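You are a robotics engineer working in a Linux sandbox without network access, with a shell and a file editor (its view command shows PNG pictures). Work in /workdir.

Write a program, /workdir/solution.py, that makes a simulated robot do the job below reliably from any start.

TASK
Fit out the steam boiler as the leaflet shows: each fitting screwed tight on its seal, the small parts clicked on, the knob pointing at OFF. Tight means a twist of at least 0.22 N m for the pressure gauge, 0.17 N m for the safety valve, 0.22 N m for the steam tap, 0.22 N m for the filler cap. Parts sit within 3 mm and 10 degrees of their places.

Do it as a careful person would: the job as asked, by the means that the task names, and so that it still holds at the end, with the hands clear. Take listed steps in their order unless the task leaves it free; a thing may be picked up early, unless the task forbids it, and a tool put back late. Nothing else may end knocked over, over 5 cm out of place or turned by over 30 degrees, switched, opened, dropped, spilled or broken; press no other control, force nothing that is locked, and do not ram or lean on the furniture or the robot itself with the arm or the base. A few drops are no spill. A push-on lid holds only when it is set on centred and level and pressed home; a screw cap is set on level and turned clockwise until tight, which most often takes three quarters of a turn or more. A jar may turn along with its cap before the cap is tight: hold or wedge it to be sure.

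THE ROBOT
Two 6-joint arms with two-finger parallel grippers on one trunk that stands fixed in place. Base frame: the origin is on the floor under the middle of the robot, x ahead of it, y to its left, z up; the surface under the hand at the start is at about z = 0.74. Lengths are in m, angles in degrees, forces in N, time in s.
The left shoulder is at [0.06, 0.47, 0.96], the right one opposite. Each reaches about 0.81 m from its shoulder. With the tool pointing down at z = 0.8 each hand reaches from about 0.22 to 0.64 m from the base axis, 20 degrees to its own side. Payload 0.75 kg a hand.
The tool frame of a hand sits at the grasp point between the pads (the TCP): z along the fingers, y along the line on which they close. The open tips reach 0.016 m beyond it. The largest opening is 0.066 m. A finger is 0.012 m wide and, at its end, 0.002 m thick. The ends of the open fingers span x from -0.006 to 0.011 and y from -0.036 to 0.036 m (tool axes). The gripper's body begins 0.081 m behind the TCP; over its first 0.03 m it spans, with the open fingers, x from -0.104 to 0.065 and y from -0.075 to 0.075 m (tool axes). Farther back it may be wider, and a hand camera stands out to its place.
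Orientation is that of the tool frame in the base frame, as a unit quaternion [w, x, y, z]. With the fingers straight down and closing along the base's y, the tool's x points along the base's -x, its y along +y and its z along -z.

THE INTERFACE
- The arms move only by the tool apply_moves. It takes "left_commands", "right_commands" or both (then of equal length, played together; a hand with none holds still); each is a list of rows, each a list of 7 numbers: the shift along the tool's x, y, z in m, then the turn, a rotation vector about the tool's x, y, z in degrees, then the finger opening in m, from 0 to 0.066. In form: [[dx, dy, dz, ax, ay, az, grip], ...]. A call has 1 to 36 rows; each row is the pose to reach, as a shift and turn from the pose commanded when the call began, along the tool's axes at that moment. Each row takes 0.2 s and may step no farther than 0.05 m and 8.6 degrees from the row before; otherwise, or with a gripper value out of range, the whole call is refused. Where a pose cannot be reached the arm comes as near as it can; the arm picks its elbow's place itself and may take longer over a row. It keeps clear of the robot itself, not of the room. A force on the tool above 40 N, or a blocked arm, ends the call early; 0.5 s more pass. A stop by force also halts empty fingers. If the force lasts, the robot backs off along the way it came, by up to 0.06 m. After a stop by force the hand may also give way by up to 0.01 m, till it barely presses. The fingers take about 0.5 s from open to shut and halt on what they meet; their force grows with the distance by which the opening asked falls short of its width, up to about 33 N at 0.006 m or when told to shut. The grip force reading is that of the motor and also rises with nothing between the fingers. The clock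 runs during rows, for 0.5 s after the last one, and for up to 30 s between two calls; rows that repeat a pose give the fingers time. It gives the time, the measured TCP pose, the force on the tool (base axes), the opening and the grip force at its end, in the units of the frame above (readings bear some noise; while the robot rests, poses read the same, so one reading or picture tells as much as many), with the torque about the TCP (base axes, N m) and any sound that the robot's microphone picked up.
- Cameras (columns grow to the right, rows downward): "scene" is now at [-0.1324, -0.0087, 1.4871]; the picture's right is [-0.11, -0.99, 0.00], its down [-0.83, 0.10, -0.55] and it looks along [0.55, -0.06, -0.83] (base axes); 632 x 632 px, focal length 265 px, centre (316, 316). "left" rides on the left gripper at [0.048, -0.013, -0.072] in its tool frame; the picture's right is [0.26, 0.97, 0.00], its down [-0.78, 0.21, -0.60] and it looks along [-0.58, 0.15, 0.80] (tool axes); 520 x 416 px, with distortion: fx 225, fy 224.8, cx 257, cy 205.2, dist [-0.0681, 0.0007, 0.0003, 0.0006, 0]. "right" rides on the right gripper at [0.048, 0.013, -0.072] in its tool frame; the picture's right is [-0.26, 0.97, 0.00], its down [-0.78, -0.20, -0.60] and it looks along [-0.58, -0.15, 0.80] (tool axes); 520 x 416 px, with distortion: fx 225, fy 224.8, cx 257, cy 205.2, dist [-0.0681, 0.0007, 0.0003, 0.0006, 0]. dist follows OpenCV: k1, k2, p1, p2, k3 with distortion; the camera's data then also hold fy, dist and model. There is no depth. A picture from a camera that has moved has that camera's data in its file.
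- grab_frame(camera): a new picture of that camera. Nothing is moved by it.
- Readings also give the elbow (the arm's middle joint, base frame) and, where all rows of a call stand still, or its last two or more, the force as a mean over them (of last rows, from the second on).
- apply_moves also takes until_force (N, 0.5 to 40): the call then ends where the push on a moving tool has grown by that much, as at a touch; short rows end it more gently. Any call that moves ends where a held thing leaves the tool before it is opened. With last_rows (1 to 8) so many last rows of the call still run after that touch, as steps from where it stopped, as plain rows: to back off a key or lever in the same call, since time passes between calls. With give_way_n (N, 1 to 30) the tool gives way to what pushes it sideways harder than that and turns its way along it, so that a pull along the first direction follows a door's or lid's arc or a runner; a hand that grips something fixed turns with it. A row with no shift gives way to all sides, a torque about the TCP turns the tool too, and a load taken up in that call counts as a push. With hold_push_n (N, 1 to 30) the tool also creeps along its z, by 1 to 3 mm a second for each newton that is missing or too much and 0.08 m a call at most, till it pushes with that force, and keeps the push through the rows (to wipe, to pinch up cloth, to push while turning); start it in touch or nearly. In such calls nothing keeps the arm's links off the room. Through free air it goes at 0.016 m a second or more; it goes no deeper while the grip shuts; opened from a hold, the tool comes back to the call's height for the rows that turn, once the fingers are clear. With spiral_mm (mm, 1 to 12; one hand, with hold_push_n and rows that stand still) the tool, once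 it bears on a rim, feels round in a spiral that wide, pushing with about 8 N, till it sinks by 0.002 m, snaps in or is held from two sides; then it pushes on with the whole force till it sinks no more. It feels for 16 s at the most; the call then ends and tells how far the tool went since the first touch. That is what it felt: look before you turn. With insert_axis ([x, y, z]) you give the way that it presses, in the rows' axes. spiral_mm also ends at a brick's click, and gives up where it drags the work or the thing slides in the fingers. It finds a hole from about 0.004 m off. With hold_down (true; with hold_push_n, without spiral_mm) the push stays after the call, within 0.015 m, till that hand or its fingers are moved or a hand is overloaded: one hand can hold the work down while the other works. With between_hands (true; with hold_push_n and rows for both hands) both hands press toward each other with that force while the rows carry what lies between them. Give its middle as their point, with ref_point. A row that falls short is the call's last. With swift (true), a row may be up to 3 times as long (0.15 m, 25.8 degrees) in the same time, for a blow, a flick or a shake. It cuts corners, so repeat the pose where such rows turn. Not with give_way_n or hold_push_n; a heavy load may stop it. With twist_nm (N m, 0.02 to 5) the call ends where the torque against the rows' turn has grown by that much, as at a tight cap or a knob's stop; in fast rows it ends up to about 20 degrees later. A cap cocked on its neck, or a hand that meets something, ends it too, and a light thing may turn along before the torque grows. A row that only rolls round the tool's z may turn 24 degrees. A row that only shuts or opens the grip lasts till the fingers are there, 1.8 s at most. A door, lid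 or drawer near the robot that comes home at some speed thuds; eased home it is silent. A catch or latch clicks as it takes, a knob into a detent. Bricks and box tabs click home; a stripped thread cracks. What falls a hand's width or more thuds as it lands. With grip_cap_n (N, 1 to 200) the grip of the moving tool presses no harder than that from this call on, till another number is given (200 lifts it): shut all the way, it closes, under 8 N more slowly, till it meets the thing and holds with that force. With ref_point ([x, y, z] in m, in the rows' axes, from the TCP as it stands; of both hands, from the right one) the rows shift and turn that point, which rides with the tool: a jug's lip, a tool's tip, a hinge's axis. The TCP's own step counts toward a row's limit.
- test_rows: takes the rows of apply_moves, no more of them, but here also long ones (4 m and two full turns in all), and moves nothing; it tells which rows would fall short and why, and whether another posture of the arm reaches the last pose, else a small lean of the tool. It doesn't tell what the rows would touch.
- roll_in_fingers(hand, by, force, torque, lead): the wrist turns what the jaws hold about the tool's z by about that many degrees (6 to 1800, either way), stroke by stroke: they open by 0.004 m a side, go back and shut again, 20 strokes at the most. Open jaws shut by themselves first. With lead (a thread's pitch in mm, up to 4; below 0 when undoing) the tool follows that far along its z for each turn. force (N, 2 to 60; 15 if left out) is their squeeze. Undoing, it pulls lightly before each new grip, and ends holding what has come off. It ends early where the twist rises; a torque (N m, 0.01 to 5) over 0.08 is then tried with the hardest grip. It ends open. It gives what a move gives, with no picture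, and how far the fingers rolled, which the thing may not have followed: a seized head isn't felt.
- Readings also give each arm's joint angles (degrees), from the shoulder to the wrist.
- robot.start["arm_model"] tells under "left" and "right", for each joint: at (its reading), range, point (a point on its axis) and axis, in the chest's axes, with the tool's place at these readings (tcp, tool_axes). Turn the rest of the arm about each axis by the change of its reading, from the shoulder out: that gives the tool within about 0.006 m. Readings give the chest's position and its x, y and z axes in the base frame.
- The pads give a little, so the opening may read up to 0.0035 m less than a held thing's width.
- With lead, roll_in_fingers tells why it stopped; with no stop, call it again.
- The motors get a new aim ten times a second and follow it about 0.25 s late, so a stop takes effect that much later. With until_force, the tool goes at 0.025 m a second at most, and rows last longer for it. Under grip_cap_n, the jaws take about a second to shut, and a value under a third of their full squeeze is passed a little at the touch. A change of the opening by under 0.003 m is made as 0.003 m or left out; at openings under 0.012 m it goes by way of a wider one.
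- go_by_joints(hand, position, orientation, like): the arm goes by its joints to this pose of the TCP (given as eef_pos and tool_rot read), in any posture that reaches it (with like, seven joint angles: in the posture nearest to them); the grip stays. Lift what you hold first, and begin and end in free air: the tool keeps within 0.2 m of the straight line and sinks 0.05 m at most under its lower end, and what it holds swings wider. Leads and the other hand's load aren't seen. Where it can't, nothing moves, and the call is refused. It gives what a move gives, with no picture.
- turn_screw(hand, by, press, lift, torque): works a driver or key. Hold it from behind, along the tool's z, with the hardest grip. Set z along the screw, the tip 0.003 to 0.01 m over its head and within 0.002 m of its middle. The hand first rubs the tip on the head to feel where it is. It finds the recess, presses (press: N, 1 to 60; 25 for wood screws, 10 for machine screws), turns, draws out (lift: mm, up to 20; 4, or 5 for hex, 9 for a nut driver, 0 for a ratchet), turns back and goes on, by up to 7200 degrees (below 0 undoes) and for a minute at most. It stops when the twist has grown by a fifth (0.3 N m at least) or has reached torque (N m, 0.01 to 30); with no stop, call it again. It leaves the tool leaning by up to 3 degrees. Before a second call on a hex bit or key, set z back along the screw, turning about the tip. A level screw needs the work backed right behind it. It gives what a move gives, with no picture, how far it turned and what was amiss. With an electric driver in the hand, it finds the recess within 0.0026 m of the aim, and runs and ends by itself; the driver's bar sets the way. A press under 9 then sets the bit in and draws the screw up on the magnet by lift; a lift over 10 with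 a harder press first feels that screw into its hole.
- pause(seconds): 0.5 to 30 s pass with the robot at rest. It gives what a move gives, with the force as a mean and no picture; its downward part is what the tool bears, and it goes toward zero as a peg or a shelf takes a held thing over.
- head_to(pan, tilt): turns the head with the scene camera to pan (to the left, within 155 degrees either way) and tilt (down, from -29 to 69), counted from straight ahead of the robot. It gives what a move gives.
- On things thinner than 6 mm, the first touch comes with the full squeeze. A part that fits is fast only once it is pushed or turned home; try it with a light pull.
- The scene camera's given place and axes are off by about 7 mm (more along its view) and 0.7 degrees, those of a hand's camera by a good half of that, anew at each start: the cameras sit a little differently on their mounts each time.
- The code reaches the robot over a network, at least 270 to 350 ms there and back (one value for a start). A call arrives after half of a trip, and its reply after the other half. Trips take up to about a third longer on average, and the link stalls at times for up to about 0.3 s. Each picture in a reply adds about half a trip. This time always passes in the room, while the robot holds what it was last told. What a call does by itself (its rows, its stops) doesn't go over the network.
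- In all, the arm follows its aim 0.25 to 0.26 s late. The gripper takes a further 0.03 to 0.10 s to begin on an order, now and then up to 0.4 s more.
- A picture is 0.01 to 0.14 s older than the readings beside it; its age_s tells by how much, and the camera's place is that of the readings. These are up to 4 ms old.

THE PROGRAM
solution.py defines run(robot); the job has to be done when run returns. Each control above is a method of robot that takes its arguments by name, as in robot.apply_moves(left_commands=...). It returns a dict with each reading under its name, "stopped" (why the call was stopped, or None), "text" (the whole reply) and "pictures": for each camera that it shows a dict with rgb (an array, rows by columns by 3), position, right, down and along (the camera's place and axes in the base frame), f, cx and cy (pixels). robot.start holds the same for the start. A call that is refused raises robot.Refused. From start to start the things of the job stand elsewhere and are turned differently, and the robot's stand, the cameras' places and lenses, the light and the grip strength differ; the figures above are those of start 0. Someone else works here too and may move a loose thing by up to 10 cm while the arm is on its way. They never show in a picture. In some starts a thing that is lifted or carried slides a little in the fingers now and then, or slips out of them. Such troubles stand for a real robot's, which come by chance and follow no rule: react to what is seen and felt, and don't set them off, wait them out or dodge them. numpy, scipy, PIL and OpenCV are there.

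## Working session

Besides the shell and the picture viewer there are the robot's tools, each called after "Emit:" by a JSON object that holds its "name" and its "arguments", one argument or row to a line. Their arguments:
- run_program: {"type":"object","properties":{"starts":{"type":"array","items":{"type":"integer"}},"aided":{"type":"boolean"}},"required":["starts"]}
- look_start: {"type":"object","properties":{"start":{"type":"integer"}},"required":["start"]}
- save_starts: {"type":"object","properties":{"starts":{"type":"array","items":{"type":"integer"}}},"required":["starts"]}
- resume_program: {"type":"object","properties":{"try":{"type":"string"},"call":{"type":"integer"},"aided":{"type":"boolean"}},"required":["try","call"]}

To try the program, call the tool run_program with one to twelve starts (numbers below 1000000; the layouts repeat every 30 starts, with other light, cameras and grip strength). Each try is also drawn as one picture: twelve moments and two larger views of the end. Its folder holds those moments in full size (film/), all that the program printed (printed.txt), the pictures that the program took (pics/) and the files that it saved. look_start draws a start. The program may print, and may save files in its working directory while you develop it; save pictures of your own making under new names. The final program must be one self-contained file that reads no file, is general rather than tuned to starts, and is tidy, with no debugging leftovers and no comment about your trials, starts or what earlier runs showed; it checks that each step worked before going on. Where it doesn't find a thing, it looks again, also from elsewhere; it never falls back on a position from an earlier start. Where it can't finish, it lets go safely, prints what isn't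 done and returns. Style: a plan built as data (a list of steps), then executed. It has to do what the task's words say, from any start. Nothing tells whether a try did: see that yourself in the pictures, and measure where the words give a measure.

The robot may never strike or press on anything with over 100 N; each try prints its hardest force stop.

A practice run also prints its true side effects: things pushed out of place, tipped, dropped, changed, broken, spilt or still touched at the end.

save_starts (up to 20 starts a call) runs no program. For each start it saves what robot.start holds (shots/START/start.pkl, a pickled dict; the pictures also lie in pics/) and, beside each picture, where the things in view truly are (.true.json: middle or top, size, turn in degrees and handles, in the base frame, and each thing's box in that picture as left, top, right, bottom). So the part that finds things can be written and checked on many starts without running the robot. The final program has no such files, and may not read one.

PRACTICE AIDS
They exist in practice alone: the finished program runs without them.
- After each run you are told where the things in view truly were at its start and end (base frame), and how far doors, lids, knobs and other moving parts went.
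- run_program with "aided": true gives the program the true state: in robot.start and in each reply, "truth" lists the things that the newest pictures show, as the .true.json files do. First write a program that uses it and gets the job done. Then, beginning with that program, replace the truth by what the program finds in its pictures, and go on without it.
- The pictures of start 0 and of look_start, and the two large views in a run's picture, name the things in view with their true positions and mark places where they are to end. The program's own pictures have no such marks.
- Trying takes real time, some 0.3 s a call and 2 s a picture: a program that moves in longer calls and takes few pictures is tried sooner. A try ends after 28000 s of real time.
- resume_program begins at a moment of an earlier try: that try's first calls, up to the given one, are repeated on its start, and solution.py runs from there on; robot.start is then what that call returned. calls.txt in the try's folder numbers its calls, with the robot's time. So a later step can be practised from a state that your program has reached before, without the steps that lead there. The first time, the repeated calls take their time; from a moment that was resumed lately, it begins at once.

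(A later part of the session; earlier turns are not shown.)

```bash
cd /workdir && cat src/c_space.py src/d_solids.py
```

```text
# ---------------------------------------------------------------------------- free space

TABLE = 0.74


class Bulk:
    """A box or an upright cylinder in its own frame, for keeping clear of."""

    def __init__(self, T, half, round_=False):
        self.T, self.half, self.round = T, np.asarray(half, float), round_
        self.back, self.radius = inverse(T), norm(half)

    def moved(self, T):
        return Bulk(T @ self.T, self.half, self.round)

    def distance(self, points):
        d = np.abs(points @ self.back[:3, :3].T + self.back[:3, 3])
        if self.round:
            d = np.stack([np.hypot(d[..., 0], d[..., 1]), d[..., 2]], -1)
        d -= self.half[-d.shape[-1]:]
        return norm(np.maximum(d, 0), axis=-1) + np.minimum(d.max(-1), 0)

    def surface(self):
        """Points spread over the outside."""
        heights = np.linspace(-1, 1, int(self.half[2] / 0.006) + 2)
        angles = np.radians(np.arange(0, 360, 30))
        ring = np.c_[np.cos(angles), np.sin(angles)] if self.round else \
            np.array([(1, 1), (1, -1), (-1, 1), (-1, -1)])
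        return apply(self.T, np.array([[x, y, z] for z in heights for x, y in ring]) * self.half)


def post(radius, low, high, at=(0, 0)):
    """A cylinder from sizes in mm."""
    return Bulk(shift(at[0] * MM, at[1] * MM, (low + high) / 2 * MM),
                np.array([radius, radius, (high - low) / 2]) * MM, True)


def slab(x, y, z):
    """A box from its spans in mm."""
    spans = np.array([x, y, z]) * MM
    return Bulk(pose(spans.mean(1)), np.diff(spans)[:, 0] / 2)


def finger_section(z):
    """The spans of a finger at z along the tool: across it, and outward from the half opening (mm)."""
    return [np.interp(z, [-55, 16], ends) for ends in ((-26.4, -0.65), (23.35, 9.17), (7.13, 0), (32.9, 1.93))]


def gripper_balls():
    """Balls (x, y, z, radius in mm) that cover one finger, and those that cover the rest of the hand."""
    finger = []
    for z in (16, 11, 5, -2, -10, -19, -29, -40, -52, -66):
        low, high, inner, outer = finger_section(z)
        high = 29 if z < -45 else high
        finger += [(x, y, z, (16 - z) * 0.04) for x in np.linspace(low, high, 3)
                   for y in ((inner, outer) if z > -15 else (inner, (inner + outer) / 2, outer))]
    body = [(x, y, -97, 19) for x in (-16, 16) for y in np.linspace(-62, 62, 7)]
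    body += [(55, y, -88, 18) for y in (-14, 14)] + [(38, 0, -97, 16)]
    body += [(x, y, z, 14) for x, z in ((-96, -110), (-78, -119), (-50, -118)) for y in (-10, 10)]
    body += [(x, y, z, 5) for x, z in ((-100, -96), (-83, -104), (-65, -112), (-109, -116)) for y in (-20, -7, 7, 20)]
    body += [(0, 0, z, 48) for z in (-145, -180, -215)]
    return np.array(finger) * MM, np.array(body) * MM


FINGER_BALLS, BODY_BALLS = gripper_balls()


def hand_balls(width):
    finger = FINGER_BALLS + [0, width / 2, 0, 0]
    return np.vstack([finger, finger * [1, -1, 1, 1], BODY_BALLS])


def clearance(tools, balls, bulks, enough=0.03):
    """For each tool pose, the least gap between the balls that ride on it and the table or a bulk."""
    tools = tools.reshape(-1, 4, 4)
    points = apply(tools, balls[:, :3])
    points[..., 2] += 2.5 * MM * (balls[:, 2] > 0.004)  # fingertips may come right down on what is below them
    gaps = np.minimum((points[..., 2] - TABLE - balls[:, 3]).min(1), enough)
    coarse = apply(tools, np.array([(0, 0, -0.02), (0, 0, -0.13)]))
    reach = [np.max((norm(balls[:, :3] - (0, 0, z), axis=1) + balls[:, 3])[part], initial=0) + enough
             for z, part in ((-0.02, balls[:, 2] > -0.06), (-0.13, balls[:, 2] <= -0.06))]
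    for bulk in bulks:
        near = (bulk.distance(coarse) < reach).any(1) & (gaps > -0.004)
        if near.any():
            gaps[near] = np.minimum(gaps[near], (bulk.distance(points[near]) - balls[:, 3]).min(1))
    return gaps


def joint_line(a, b):
    count = int(np.max(np.abs(b - a) * [1, 1, 0.8, 0.3, 0.35, 0.2]) / 1.5) + 2
    return np.linspace(a, b, count)


def route(arm, start, goal, balls, bulks, margin=0.025):
    """A joint path that keeps a margin, less only where it leaves its start and nears its goal."""
    ends = arm.tool_at(np.array([start, goal]))
    end_gaps = clearance(ends, balls, bulks)

    def line_is_free(a, b):
        T = arm.tool_at(joint_line(a, b))
        wanted = [gap_ - 0.002 + 0.2 * norm(T[:, :3, 3] - end[:3, 3], axis=1) for gap_, end in zip(end_gaps, ends)]
        return np.all(clearance(T, balls, bulks) >= np.minimum(margin, np.minimum(*wanted)))

    def lifted(q, height):
        T = arm.tool_at(q)
        inward = unit((SHOULDER[arm.side] - T[:3, 3]) * [1, 1, 0])
        options = arm.joints_for(np.array([pose(UP * height + inward * d) @ T for d in np.arange(0, 0.16, 0.015)]))
        return next((option for option in options if slack(option) > -3), q)

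    heights = (0, 0.04, 0.08, 0.13, 0.19, 0.26)
    leaving, nearing = ([q if h == 0 else lifted(q, h) for h in heights] for q in (start, goal))
    ways = [[start, leaving[i], nearing[j], goal] for i in range(6) for j in range(6)]
    ways.sort(key=lambda way: sum(len(joint_line(a, b)) for a, b in zip(way, way[1:])))
    rng = np.random.default_rng(0)
    for _ in range(40):
        via = (start + goal) / 2 + rng.normal(size=6) * [20, 12, 15, 20, 15, 20] + [0, -25, 10, 0, 0, 0]
        ways.append([start, leaving[rng.integers(4)], np.clip(via, LOWEST, HIGHEST), nearing[rng.integers(4)], goal])
    checked = {}
    for way in ways:
        for a, b in zip(way, way[1:]):
            key = a.tobytes() + b.tobytes()
            if key not in checked:
                checked[key] = line_is_free(a, b)
            if not checked[key]:
                break
        else:
            return np.vstack([start] + [joint_line(a, b)[1:] for a, b in zip(way, way[1:])])
    return None


# ---------------------------------------------------------------------------- shapes, as cameras see them

RED, GREEN, BLUE, BRASS, STEEL, GREY, BLACK, WHITE, WOOD, VAGUE, HOLE, NOTHING = range(12)


class Solid:
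    """A convex body of one material, lofted through rings of corner points."""

    def __init__(self, rings, material):
        a = np.asarray(rings, float)
        b = np.roll(a, -1, 1)
        count, sides = a.shape[:2]
        self.material, self.rings, self.corners = material, a, a.reshape(-1, 3)
        self.centre = self.corners.mean(0)
        self.radius = norm(self.corners - self.centre, axis=1).max()
        caps = [np.cross(a[i], b[i]).sum(0) for i in (0, -1)]
        normals = unit(np.vstack([np.cross(b[1:] - a[:-1], a[1:] - b[:-1]).reshape(-1, 3), caps]))
        on_face = np.vstack([((a[1:] + b[:-1]) / 2).reshape(-1, 3), a[0, 0], a[-1, 0]])
        self.normals = normals * np.sign(((on_face - self.centre) * normals).sum(1))[:, None]
        self.offsets = (self.normals * on_face).sum(1)
        walls = np.arange((count - 1) * sides).reshape(count - 1, sides)
        bands = np.vstack([np.full(sides, walls.size), walls, np.full(sides, walls.size + 1)])
        self.start = np.vstack([a.reshape(-1, 3), a[:-1].reshape(-1, 3)])
        self.end = np.vstack([b.reshape(-1, 3), a[1:].reshape(-1, 3)])
        self.faces = np.c_[np.r_[bands[:-1].ravel(), walls.ravel()],
                           np.r_[bands[1:].ravel(), np.roll(walls, 1, 1).ravel()]]

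    def moved(self, T):
        return Solid(apply(T, self.rings), self.material)

    def hit(self, eye, rays):
        """Distance along each unit ray to this solid, infinite where the ray misses it."""
        slope = rays @ self.normals.T + 1e-12
        t = (self.offsets - self.normals @ eye) / slope
        enter = np.where(slope < 0, t, -np.inf).max(1)
        leave = np.where(slope > 0, t, np.inf).min(1)
        return np.where((enter < leave) & (enter > 0), enter, np.inf)

    def outline(self, eye):
        """Start, end and outward direction of the edges that bound this solid as seen from the eye."""
        front = self.normals @ eye > self.offsets
        edges = front[self.faces[:, 0]] != front[self.faces[:, 1]]
        return self.start[edges], self.end[edges], self.normals[self.faces[edges]].sum(1)


def lathe(material, profile, at=(0, 0), sides=24, phase=0.0, frame=None):
    """A turned solid from (radius, height) pairs in mm; with few sides, a prism."""
    angles = np.radians(phase + np.arange(sides) * 360 / sides)
    grow = 1 + 3.3 / sides ** 2 if sides > 10 else 1.0
    rings = np.array([np.c_[at[0] + r * grow * np.cos(angles), at[1] + r * grow * np.sin(angles),
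                            np.full(sides, z)] for r, z in profile]) * MM
    return Solid(rings if frame is None else apply(frame, rings), material)


def drum(material, radius, low, high, chamfer=0.0, **placing):
    top = [(radius, high - chamfer), (radius - chamfer, high)] if chamfer else [(radius, high)]
    return lathe(material, [(radius, low)] + top, **placing)


def loft(material, *sections):
    """A solid through rectangles, each given as (x span, y span, height) in mm."""
    return Solid(np.array([[(x[0], y[0], z), (x[1], y[0], z), (x[1], y[1], z), (x[0], y[1], z)]
                           for x, y, z in sections]) * MM, material)


def block(material, x, y, z):
    return loft(material, (x, y, z[0]), (x, y, z[1]))


def ring(material, inner, outer, height, pieces=18):
    """The pieces of a flat ring, from sizes in mm."""
    angles = np.linspace(0, 2 * np.pi, pieces + 1)
    spokes = np.c_[np.cos(angles), np.sin(angles), 0 * angles] * (1 + 3.3 / pieces ** 2)
    return [Solid((np.array([inner * a, outer * a, outer * b, inner * b]) + [[[0, 0, 0]], [[0, 0, height]]]) * MM,
                  material) for a, b in zip(spokes, spokes[1:])]


def within_cone(centres, radii, rays):
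    """Which balls each ray from the origin passes through: one row for a ball."""
    along = np.maximum(centres @ rays.T, 0)
    return (centres ** 2).sum(-1)[..., None] - along ** 2 < np.square(radii)[..., None]


class Shape:
    """Solids that move as one."""

    def __init__(self, *solids):
        self.solids = solids
        self.centres = np.array([solid.centre for solid in solids])
        self.radii = np.array([solid.radius for solid in solids])
        self.corners = np.vstack([solid.corners for solid in solids])
        self.centre = (self.corners.min(0) + self.corners.max(0)) / 2
        self.radius = norm(self.corners - self.centre, axis=1).max()

    @cached_property
    def skin(self):
        """Points spread evenly over the open faces, with their normals and materials; the length
        of a normal is the point's weight, which makes small patches of a colour count for more."""
        rng, samples = np.random.default_rng(0), []
        hulls = [ConvexHull(solid.corners) for solid in self.solids]
        density = 300 / sum(hull.area for hull in hulls)
        for solid, hull in zip(self.solids, hulls):
            a, b, c = np.moveaxis(solid.corners[hull.simplices], 1, 0)
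            areas = np.cumsum(norm(np.cross(b - a, c - a), axis=1)) / 2 * density
            faces = np.searchsorted(areas, np.arange(rng.random(), areas[-1]))
            points = np.einsum('nk,nkd->nd', rng.dirichlet([1, 1, 1], len(faces)), solid.corners[hull.simplices[faces]])
            samples.append(np.c_[points, hull.equations[faces, :3], np.full(len(faces), solid.material)])
        samples = np.vstack(samples)
        outside = samples[:, :3] + 0.02 * MM * samples[:, 3:6]
        buried = np.any([(outside @ solid.normals.T < solid.offsets).all(1) for solid in self.solids], 0)
        samples = samples[~buried & (samples[:, 6] < VAGUE)]
        materials = samples[:, 6].astype(int)
        return samples[:, :3], samples[:, 3:6] / np.sqrt(np.bincount(materials)[materials, None] + 3), materials


def cast(bodies, rays):
    """Distance and material of what each ray meets first; bodies are (shape, pose in the camera's frame)."""
    distance, material = np.full(len(rays), np.inf), np.full(len(rays), NOTHING)
    for shape, T in bodies:
        near = np.flatnonzero(within_cone(apply(T, shape.centre), shape.radius, rays))
        if not len(near):
            continue
        eye, local = -T[:3, 3] @ T[:3, :3], rays[near] @ T[:3, :3]
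        for solid, passes in zip(shape.solids, within_cone(shape.centres - eye, shape.radii, local)):
            if passes.any():
                t, which = solid.hit(eye, local[passes]), near[passes]
                closer = t < distance[which]
                distance[which[closer]], material[which[closer]] = t[closer], solid.material
    return distance, material
```

```bash
cd /workdir && cat src/e_vision.py src/f_things.py
```

```text
# ---------------------------------------------------------------------------- fitting shapes to pictures

TONES = np.array([(1 / 3, 1 / 3, 1 / 3), (1, -1, 0), (0.5, 0.5, -1)])


def material_maps(rgb):
    """For each material, how much each pixel looks like it, from 0 to 255."""
    r, g, b = cv2.split(cv2.GaussianBlur(rgb.astype(np.float32) / 255, (0, 0), 0.7))
    high, low = np.maximum(np.maximum(r, g), b), np.minimum(np.minimum(r, g), b)
    scale = high + 0.06
    red = ramp((r - g - np.maximum(g - b, 0)) / scale, 0.18, 0.36)
    yellow = (g - b) / (g + 0.03)
    gleam = ramp(g / scale, 0.82, 0.88) * ramp(yellow, 0.08, 0.18) * ramp(r, 0.8, 0.95)
    brass = np.maximum(ramp(yellow, 0.41, 0.55) * (r > 0.9 * g) * (r < 2.2 * g), gleam)
    colourless = ramp((high - low + 0.5 * (r - b)) / scale, 0.42, 0.24)
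    brown = ramp((r - b) / scale, 0.15, 0.3) * (1 - red) * (1 - brass) * (r > g)
    level = np.quantile(r[brown > 0.9], 0.5) if (brown > 0.9).any() else 0.5
    level = np.clip(level, 0.38, 0.62)
    grey = colourless * ramp(high, 0.13, 0.24)
    dark = np.maximum(ramp(high, 0.27, 0.17), ramp(high / cv2.blur(scale, (15, 15)), 0.72, 0.52))
    black = np.maximum(colourless * ramp(high, 0.75, 0.45), 0.8 * dark * (1 - brass) * (1 - red))
    maps = {RED: red, GREEN: ramp((g - np.maximum(r, b)) / scale, 0.05, 0.22), BLUE: ramp((b - r) / scale, 0.25, 0.45),
            BRASS: brass, STEEL: grey, GREY: grey, BLACK: black,
            WHITE: colourless * ramp(low, 0.5, 0.72), WOOD: brown * ramp(r / level, 1.25, 1.5), VAGUE: 0 * r, HOLE: 0 * r,
            NOTHING: brown * (1 - black)}
    return np.array([(maps[material] * 255).astype(np.uint8) for material in range(NOTHING + 1)])


class View:
    """One picture and the lens that took it."""

    def __init__(self, picture):
        self.rgb = np.ascontiguousarray(picture['rgb'], np.uint8)
        self.size = np.array(self.rgb.shape[1::-1])
        self.focal = np.array([picture['f'], picture.get('fy', picture['f'])])
        self.middle = np.array([picture['cx'], picture['cy']])
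        self.distortion = picture.get('dist', np.zeros(5))
        self.maps = material_maps(self.rgb)

    def project(self, points):
        x, y = np.moveaxis(points[..., :2] / np.maximum(points[..., 2:], 1e-3), -1, 0)
        k1, k2, p1, p2 = self.distortion[:4]
        square = np.minimum(x * x + y * y, 3.6)
        radial = 1 + square * (k1 + k2 * square)
        return np.stack([x * radial + 2 * p1 * x * y + p2 * (square + 2 * x * x),
                         y * radial + 2 * p2 * x * y + p1 * (square + 2 * y * y)], -1) * self.focal + self.middle

    def rays(self, pixels):
        rays = np.c_[(pixels - self.middle) / self.focal, np.ones(len(pixels))]
        for _ in range(8):
            rays[:, :2] += (pixels - self.project(rays)) / self.focal
        return unit(rays)

    def contains(self, pixels, border=4):
        return ((pixels > border) & (pixels < self.size - 1 - border)).all(-1)

    def cells(self, pixels, cell=1):
        """Row and column indices of the cells that hold these pixels."""
        index = ((np.clip(pixels, 0, self.size - 1) + 0.5) / cell).astype(int)
        return index[..., 1], index[..., 0]

    def likeness(self, materials, pixels):
        return self.maps[(materials, *self.cells(pixels))] / 255


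class Backdrop:
    """What the known bodies hide in a view, and which colours they account for."""
    CELL = 4

    def __init__(self, view, bodies):
        columns, rows = -(-view.size // self.CELL)
        pixels = (np.mgrid[:rows, :columns][::-1].reshape(2, -1).T + 0.5) * self.CELL - 0.5
        distance, material = (a.reshape(rows, columns) for a in cast(bodies, view.rays(pixels)))
        self.view, self.distance = view, distance
        colourless = (STEEL, GREY, BLACK, WHITE)
        self.fresh = np.array([cv2.erode((~np.isin(material, colourless if kind in colourless else kind))
                                         .astype(np.uint8), np.ones((3, 3))) for kind in range(NOTHING + 1)])

    def evidence(self, points, materials):
        """For points in the camera's frame: whether each would show, and whether its material shows there."""
        pixels = self.view.project(points)
        cells = self.view.cells(pixels, self.CELL)
        shows = self.view.contains(pixels) & (self.distance[cells] > norm(points, axis=-1) * 0.95 - 0.004)
        return shows * self.fresh[(materials, *cells)], self.view.likeness(materials, pixels)

    def overlap(self, shape, poses):
        """How well the shape, at each pose, covers pixels of its own colours: 1 at best, 0 where unseen."""
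        points, normals, materials = shape.skin
        points = apply(poses, points)
        facing = np.maximum(-(normals @ np.swapaxes(poses[:, :3, :3], 1, 2) * unit(points)).sum(-1), 0)
        shows, likeness = self.evidence(points, materials)
        return (facing * shows * (likeness - 0.35) / 0.65).sum(1) / (facing.sum(1) + 1e-9)


def search(score, covariance, seeds=None, rounds=8):
    """The parameters that score best near any of the seeds, bred from the best so far in ever smaller steps."""
    rng = np.random.default_rng(0)
    root = np.linalg.cholesky(covariance)
    seeds = np.zeros((1, len(root))) if seeds is None else seeds
    kept = np.c_[np.zeros(seeds.shape), seeds, score(seeds)]
    for i in range(rounds):
        young = np.resize(kept, (max(160, 3 * len(kept)), kept.shape[1]))
        z, seed = np.split(young[:, :-1], 2, axis=1)
        z += rng.normal(size=z.shape) * (rng.random(z.shape) < 0.6) * 1.2 * 0.7 ** i
        young[:, -1] = score(seed + z @ root.T) - 0.006 * (z ** 2).sum(1)
        kept = np.vstack([kept, young])
        kept = kept[np.argsort(-kept[:, -1])[:max(4, 32 >> i // 2)]]
    z, seed = np.split(kept[0, :-1], 2)
    return seed + root @ z, kept[0, -1]


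class Outline:
    """The open outline of a shape in a view, and the picture's edges that lie nearest to it."""

    def __init__(self, view, shape, T, others, reach):
        eye = -T[:3, 3] @ T[:3, :3]
        edges = [solid.outline(eye) for solid in shape.solids]
        inner = np.repeat([solid.material for solid in shape.solids], [len(edge[0]) for edge in edges])
        start, end, outward = (np.vstack(column) for column in zip(*edges))
        start, end, outward = apply(T, start), apply(T, end), outward @ T[:3, :3].T
        lengths = norm(np.cross(unit(start), unit(end)), axis=1) * view.focal[0]
        marks = np.arange(1.0, lengths.sum(), max(2.5, lengths.sum() / 700))
        i = np.searchsorted(np.cumsum(lengths), marks)
        points = end[i] + ((np.cumsum(lengths)[i] - marks) / lengths[i])[:, None] * (start - end)[i]
        framed = view.contains(view.project(points)) & (points[:, 2] > 0.55 * norm(points[:, :2], axis=1))
        points, i = points[framed], i[framed]
        side = unit(np.cross(points, (end - start)[i]))
        side *= np.sign((side * outward[i]).sum(1) + 1e-12)[:, None] / view.focal[0]
        rays = np.vstack([unit(unit(points) + k * side) for k in (-1.5, 0.3, 1.5)])
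        distance, material = (a.reshape(3, -1) for a in cast([(shape, T)] + others, rays))
        depth = norm(points, axis=1)
        open_ = (material[0] == inner[i]) & (material[2] != inner[i]) & (material[1] == material[2]) \
            & (distance[1] > depth - 0.0015) & (distance[2] > depth - 0.006)
        self.points, self.count = points[open_], open_.sum()
        if self.count:
            self.match(view, unit(end - start)[i][open_], side[open_], inner[i][open_], material[2][open_], reach)

    def match(self, view, tangent, side, inner, outer, reach):
        pixels = view.project(self.points)
        along = unit(view.project(self.points + 1e-4 * tangent) - pixels)
        across = along[:, ::-1] * [1, -1]
        across *= np.sign(((view.project(self.points + 0.02 * side) - pixels) * across).sum(1))[:, None]
        steps = np.arange(-reach - 2, reach + 2.01, 0.5)
        line = pixels[:, None] + steps[:, None] * across[:, None]
        tones = sum(cv2.remap(view.rgb, (line + k * along[:, None]).astype(np.float32), None, cv2.INTER_CUBIC,
                              borderMode=cv2.BORDER_REPLICATE) / 765 for k in (-0.8, 0, 0.8)) @ TONES.T
        slope = norm(tones[:, 2:] - tones[:, :-2], axis=2)
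        before, here, after = slope[:, 2:-4], slope[:, 3:-3], slope[:, 4:-2]
        fall = [maps[:, :-8] - maps[:, 8:] for maps in (view.likeness(m[:, None], line) for m in (inner, outer))]
        contrast = np.clip(np.maximum(fall[0], 0.5 * (fall[0] - fall[1])), 0, 1)
        merit = here / (here + 0.08) * (0.4 + 0.6 * contrast) * np.exp(-0.5 * (steps[4:-4] / (0.8 * reach)) ** 2)
        merit *= (here >= before) & (here > after)
        best = np.arange(self.count), merit.argmax(1)
        a, b, c = before[best], here[best], after[best]
        self.offset = steps[4:-4][best[1]] + 0.25 * np.clip((a - c) / (a - 2 * b + c - 1e-9), -2, 2)
        self.weight = (merit[best] > 0) * b ** 2 / (b ** 2 + 0.04 ** 2) * (0.4 + 0.6 * contrast[best])
        moves = [np.broadcast_to(axis, self.points.shape) for axis in np.eye(3)]
        moves += [np.radians(np.cross(axis, self.points)) for axis in np.eye(3)]
        self.rates = np.stack([((view.project(self.points + 1e-6 * move) - pixels) * across).sum(1) * 1e6
                               for move in moves], 1)

    @property
    def support(self):
        """How many points of the outline lie on an edge of the right colours."""
        return (self.weight * np.exp(-(self.offset / 1.2) ** 2)).sum() if self.count else 0.0


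VIEW_DOUBT = np.diag([0.15 * MM] * 3 + [0.07] * 3) ** 2


def fit(targets, covariance, x=None, reaches=(6, 5, 4, 3, 2, 2)):
    """Moves parameters till outlines lie on edges. A target is (view, shape, place, other bodies), where
    place(x) is the shape's pose in that view. Returns the parameters, their covariance and the outlines."""
    prior = np.linalg.inv(covariance)
    x = np.zeros(len(prior)) if x is None else x
    probe = np.sqrt(np.diag(covariance)) * 1e-3
    for reach in reaches:
        outlines, terms = [], []
        for view, shape, place, others in targets:
            poses = place(np.vstack([x, x + np.diag(probe)]))
            outlines.append(Outline(view, shape, poses[0], others, reach))
            if outlines[-1].count > 5:
                moves = poses[1:] @ inverse(poses[0])
                terms.append((outlines[-1], np.c_[moves[:, :3, 3], turn_of(moves[:, :3, :3])].T / probe))
        twists = [np.zeros(6) for _ in terms]
        for width in (0.8, 0.5, 0.35, 0.3):
            information, pull, sums = prior.copy(), -prior @ x, []
            for (outline, chain), twist in zip(terms, twists):
                weight = outline.weight / (1 + ((outline.rates @ twist - outline.offset) / (width * reach)) ** 2) ** 2
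                H, g = outline.rates.T @ (weight[:, None] * outline.rates), outline.rates.T @ (weight * outline.offset)
                soften = np.linalg.inv(np.eye(6) + H @ VIEW_DOUBT)
                sums.append((soften @ H, soften @ g))
                information += chain.T @ sums[-1][0] @ chain
                pull += chain.T @ sums[-1][1]
            step = np.linalg.solve(information, pull)
            twists = [chain @ step + VIEW_DOUBT @ (g - H @ chain @ step) for (_, chain), (H, g) in zip(terms, sums)]
        x = x + step
    return x, np.linalg.inv(information), outlines


def agreement(outlines):
    """The share of the outlines that the pictures bear out."""
    return sum(outline.support for outline in outlines) / (sum(outline.count for outline in outlines) + 10)


def vary(T, centre, x):
    """T turned about its own z by x[6], then nudged by x[:6] about a centre given in its own frame."""
    return nudge(T, x[..., :6], apply(T, centre)) @ rot('z', x[..., 6])


# ---------------------------------------------------------------------------- the things of the job
# Sizes are in mm. A part's frame lies at its lower end, z along its axis; the boiler's on its top face.

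BOILER_HEIGHT = 0.100
STUDS = {'GAUGE': (100, 13.6, 4.8, 2.2), 'SAFETY': (0, 15.15, 6.45, 3.75), 'STEAM': (-100, 16.85, 8.2, 5.4)}
SITES = {'WATER': (-36, 100), 'OUTLET': (-36, -105), 'red post': (-10, 30), 'green post': (-56, 30),
         'knob pin': (-39, -35), **{name: (56, stud[0]) for name, stud in STUDS.items()}}


def boiler_marks():
    solids = []
    for y, hexagon, radius, bore in STUDS.values():
        solids += [drum(BRASS, hexagon, 0, 4.6, at=(56, y), sides=6), drum(BRASS, radius, 4.6, 22.8, 0.65, at=(56, y)),
                   drum(HOLE, bore, 22.8, 22.85, at=(56, y), sides=14)]
    for site, colour, disc, radius in (('red post', RED, 11.9, 4.7), ('green post', GREEN, 13.4, 6.3)):
        solids += [drum(colour, disc, 0, 0.3, at=SITES[site]), drum(WHITE, radius, 0.3, 8.6, 0.65, at=SITES[site])]
    water, outlet = {'at': SITES['WATER'], 'sides': 32}, {'at': SITES['OUTLET']}
    return solids + [drum(BRASS, 25.9, 0, 4.6, **water), drum(BRASS, 19.25, 4.6, 30.8, 0.65, **water),
                     drum(BLACK, 14.15, 30.8, 30.85, **water), drum(STEEL, 2.85, 0, 11.8, 0.65, at=SITES['knob pin']),
                     drum(STEEL, 10.9, 0, 20, **outlet), drum(HOLE, 5.05, 20, 20.05, **outlet)]


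BOILER_BOX = loft(GREY, ((-88, 98), (-145.6, 145.6), -86), ((-88, 98), (-145.6, 145.6), -3.4),
                  ((-84.6, 94.6), (-142.2, 142.2), 0))
BOILER_MARKS = Shape(*boiler_marks())
BOILER = Shape(BOILER_BOX, *BOILER_MARKS.solids)
BOILER_FOOT = Shape(block(BLACK, (-91, 101), (-149, 149), (-100, -74)), block(GREY, (-7, 17), (-172, 172), (-100, -94)))
BOILER_BULKS = [slab((-90, 100), (-148, 148), (-100, 0)), slab((-7, 17), (-172, 172), (-100, -93)),
                post(26, 0, 4.6, SITES['WATER']), post(19.3, 0, 31, SITES['WATER']), post(11, 0, 20, SITES['OUTLET']),
                post(4.7, 0, 8.6, SITES['red post']), post(6.3, 0, 8.6, SITES['green post']),
                post(2.9, 0, 12, SITES['knob pin'])]
for y_, hexagon_, radius_, _ in STUDS.values():
    BOILER_BULKS += [post(hexagon_, 0, 4.6, (56, y_)), post(radius_, 0, 23, (56, y_))]

LEAFLET = Shape(block(WHITE, (0, 3), (-210, 210), (0, 306)).moved(rot('y', 30)))
LEAFLET_BULK = slab((-4, 40), (-220, 220), (0, 315)).moved(rot('y', 30))
TABLE_TOP = slab((-212, 400), (-650, 650), (-200, 100))
OFF_TABLE = Shape(block(GREY, (-3000, -212), (-3000, 3000), (-110, -100)),
                  *(block(GREY, (-212, 3000), (650 * s, 3000 * s), (-110, -100)) for s in (1, -1)))
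ROOM_BULKS = [slab((-300, 190), (-900, 900), (700, 850))] + [post(100, 740, 1020, (60, y)) for y in (-470, 470)]

FINGER = [Shape(loft(BLACK, ((-26.4, 23.35), (7.13 * s, 32.9 * s), -55), ((-0.65, 9.17), (0, 1.93 * s), 16)))
          for s in (1, -1)]
KNUCKLE = [Shape(drum(BLACK, 13, 7.5 * s, 31 * s, sides=16, frame=shift(0.0166, 0, -0.0511) @ rot('x', -90)),
                 block(BLACK, (-25, 28), (7.5 * s, 32 * s), (-85, -55))) for s in (1, -1)]


AZIMUTHS = np.arange(0, 360, 15)
LEANS = np.arange(-135, 136, 7.5)
HALF_TIP = 4.9


class Hold:
    """A way to put the fingertips on a thing: how low on its axis they come, how wide it is between them, how
    far past the axis they reach, the step between the azimuths at which they fit, and how far beside the axis
    they meet. With no depth, their lowest corners stand on the thing. A loose hold wedges it with no squeeze."""

    def __init__(self, low, width, depth=5.5, step=15, aside=0, most_lean=135, loose=False):
        self.low, self.width, self.loose = low * MM, width * MM, loose
        self.middle = np.array([0, 0, max(low + 4, 2)]) * MM
        sine, cosine = np.sin(np.radians(LEANS)), np.cos(np.radians(LEANS))
        dip = depth * np.abs(cosine) + HALF_TIP * np.abs(sine) * (depth > 0)
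        self.points = TIP + np.c_[HALF_TIP * np.sign(LEANS) * (depth == 0), 0 * sine, 0 * sine - depth] * MM
        self.tools = shift(z=(low + dip[:, None]) * MM) @ rot('z', AZIMUTHS) @ shift(y=aside * MM) \
            @ (rot('y', 180 - LEANS) @ shift(*-self.points.T))[:, None]
        self.fits = (np.abs(LEANS[:, None]) <= most_lean) & (AZIMUTHS % step == 0)
        self.any_spin = step == 15

    def opening(self, play):
        return min(WIDE, self.width + 2 * play)


class Thing:
    """Something on the table: how it looks, the room it takes, and how a hand may take it."""

    def __init__(self, name, colour, solids, bulks, tilts=(0,), period=0, holds=(), squeeze=22):
        self.name, self.colour, self.shape, self.bulks, self.holds = name, colour, Shape(*solids), bulks, holds
        self.tilts = tilts            # of its axis, in the poses in which it can rest; the usual one first
        self.period = period          # its look repeats after this turn about its axis; 0 if it is round
        self.squeeze = squeeze        # N, with which it is carried
        self.whole = self.shape       # what it looks like with all that it carries at the start
        self.middle = UP * self.shape.skin[0][self.shape.skin[2] == colour, 2].mean()
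        self.height = self.shape.corners[:, 2].max()
        self.T, self.fitted, self.misses = None, False, 0
        if name not in PEG_SEATS:
            for hold in holds:
                gaps = clearance(shift(z=2) @ hold.tools, hand_balls(hold.opening(0.002)),
                                 [bulk.moved(shift(z=2)) for bulk in bulks])
                hold.fits &= gaps.reshape(hold.fits.shape) > 0

    @property
    def centre(self):
        return apply(self.T, self.middle)

    def resting(self, tilt, x, y, floor):
        """Its pose when it rests at that tilt with its middle over x, y."""
        T = rot('y', tilt) @ pose(-self.middle)
        return shift(x, y, floor - apply(T, self.shape.corners)[:, 2].min()) @ T


def seal(name, colour, inner, outer, cradle=None):
    """A firm ring is pinched from outside. A soft one is cradled off its peg, and else taken by its wall."""
    chord = np.sqrt(inner ** 2 - HALF_TIP ** 2)
    holds = [Hold(0.4, 2 * outer, most_lean=55)] if cradle is None else \
        [Hold(-10.5, cradle, 12, most_lean=30, loose=True),
         Hold(0.6, outer - chord, aside=(outer + chord) / 2, most_lean=55)]
    return Thing(name, colour, ring(colour, inner, outer, 4), [post(outer, 0, 4)], holds=holds, squeeze=20)


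def lens(name, colour, radius):
    return Thing(name, colour, [drum(colour, radius, 0, 17, 0.8)], [post(radius, 0, 17)], (0, 90, 180),
                 holds=[Hold(6, 2 * radius)])


SEAL_PEGS = {'black seal': ((-35, -35), 18.2), 'green seal': ((35, -35), 7.7), 'blue seal': ((35, 40), 4.0),
             'red seal': ((-35, 40), 5.7)}
PEG_SEATS = {name: shift(x * MM, y * MM, 0.022) for name, ((x, y), _) in SEAL_PEGS.items()}
FITTING_PEGS = [((40, 38), 18), ((-39, 39), 7.5), ((-39, -45), 4.5), ((40, -45), 6)]
SPOUT = shift(z=0.03) @ rot('y', 90)


def make_things():
    """Everything that lies about, in the order in which it is best looked for."""
    board = block(WOOD, (-80, 80), (-80, 80), (0, 10))
    pegs = [solid for at, radius in SEAL_PEGS.values()
            for solid in (drum(WOOD, radius + 3.7, 10, 22, at=at), drum(WOOD, radius, 22, 27.6, at=at))]
    lobes = [drum(RED, 6.4, 0, 16, at=rot('z', a)[:2, 0] * 13.6, sides=14) for a in range(0, 360, 60)]
    things = [
        Thing('seal board', WOOD, [board] + pegs, [slab((-80, 80), (-80, 80), (0, 10))]
              + [bulk for at, radius in SEAL_PEGS.values()
                 for bulk in (post(radius + 3.7, 10, 22, at), post(radius, 22, 27.6, at))], period=360),
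        Thing('fitting board', WOOD, [board] + [drum(VAGUE, radius, 10, 20, at=at) for at, radius in FITTING_PEGS],
              [slab((-80, 80), (-80, 80), (0, 10))] + [post(radius, 10, 20, at) for at, radius in FITTING_PEGS],
              period=360),
        Thing('stopper stand', WOOD, [drum(WOOD, 22, 0, 20), drum(HOLE, 5, 20, 20.05)], [post(22, 0, 20)]),
        seal('black seal', BLACK, 19.8, 25.8, 49.3), seal('green seal', GREEN, 9.05, 15.05, 27.3),
        seal('red seal', RED, 7.25, 13.35), seal('blue seal', BLUE, 5.55, 11.75),
        Thing('filler cap', BLACK, [drum(BLACK, 24.6, 0, 46, 0.8, sides=32)], [post(25, 0, 46)], (0, 90, 180),
              holds=[Hold(30, 49.6, 7)]),
        Thing('pressure gauge', WHITE,
              [drum(BRASS, 11.5, 0, 22, sides=6, phase=30), drum(BRASS, 8.5, 22, 27.5),
               drum(VAGUE, 24.75, 27.5, 45, 1.6, sides=32), drum(WHITE, 22.4, 45, 45.05, sides=32)],
              [post(11.5, 0, 27.5), post(24.8, 27.5, 45)], (0, 65, 180), 60, [Hold(31, 49.5)]),
        Thing('strainer', STEEL,
              [drum(STEEL, 12.5, 0, 22), drum(STEEL, 18, 22, 24, sides=32), block(STEEL, (-7, 7), (-2.5, 2.5), (24, 38))],
              [post(12.5, 0, 22), post(18, 22, 24), slab((-7, 7), (-2.5, 2.5), (24, 38))], (0, 80), 180,
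              [Hold(27.5, 5, 4.5, 180)]),
        Thing('red handwheel', RED, [drum(RED, 20, 0, 16, sides=6)] + lobes, [post(19, 0, 16)], (0, 90, 180), 60,
              [Hold(4, 35.2, step=60)]),
        Thing('safety valve', BRASS,
              [drum(BRASS, 13, 0, 18, sides=6, phase=30), drum(BRASS, 10.45, 18, 30.1),
               lathe(BRASS, [(12.5, 30.1), (12.5, 53.8), (6.3, 57)]), drum(RED, 3, 57, 62, sides=14),
               drum(RED, 6.55, 62, 66), drum(HOLE, 6.8, -0.05, 0)],
              [post(12.7, 0, 54), post(6.6, 54, 66)], (89, 0), 60, [Hold(40, 25), Hold(31, 25)]),
        Thing('steam tap', BRASS,
              [drum(BRASS, 14.75, 0, 18, sides=6, phase=30), drum(BRASS, 12.15, 18, 45.9, 0.65),
               drum(STEEL, 2.8, 45.9, 57.5, 0.7, sides=14), drum(HOLE, 8.4, -0.05, 0),
               lathe(BRASS, [(5.1, 10), (5.2, 20), (4, 25.8)], sides=14, frame=SPOUT)],
              [post(14.5, 0, 18), post(12.2, 18, 46), post(3, 46, 58), post(5.5, 0, 26).moved(SPOUT)], (95, 0), 360,
              [Hold(37.5, 24.3)]),
        Thing('heat knob', BLACK,
              [drum(BLACK, 16.4, 0, 20, 0.9), block(WHITE, (0.8, 15.1), (-2.15, 2.15), (20, 20.1))],
              [post(16.4, 0, 20)], (0, 90, 180), 360, [Hold(7, 32.8)]),
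        Thing('blue stopper', BLUE, [lathe(STEEL, [(3.2, 0), (4.2, 1), (4.2, 16.2)]), drum(BLUE, 10, 16.2, 36, 0.7)],
              [post(4.2, 0, 16), post(10, 16, 36)], (91, 180), holds=[Hold(23, 20)]),
        lens('green lens', GREEN, 10), lens('red lens', RED, 8.5)]
    things = {thing.name: thing for thing in things}
    things['seal board'].whole = Shape(board, *pegs, *(solid.moved(seat) for name, seat in PEG_SEATS.items()
                                                       for solid in things[name].shape.solids))
    return things
```

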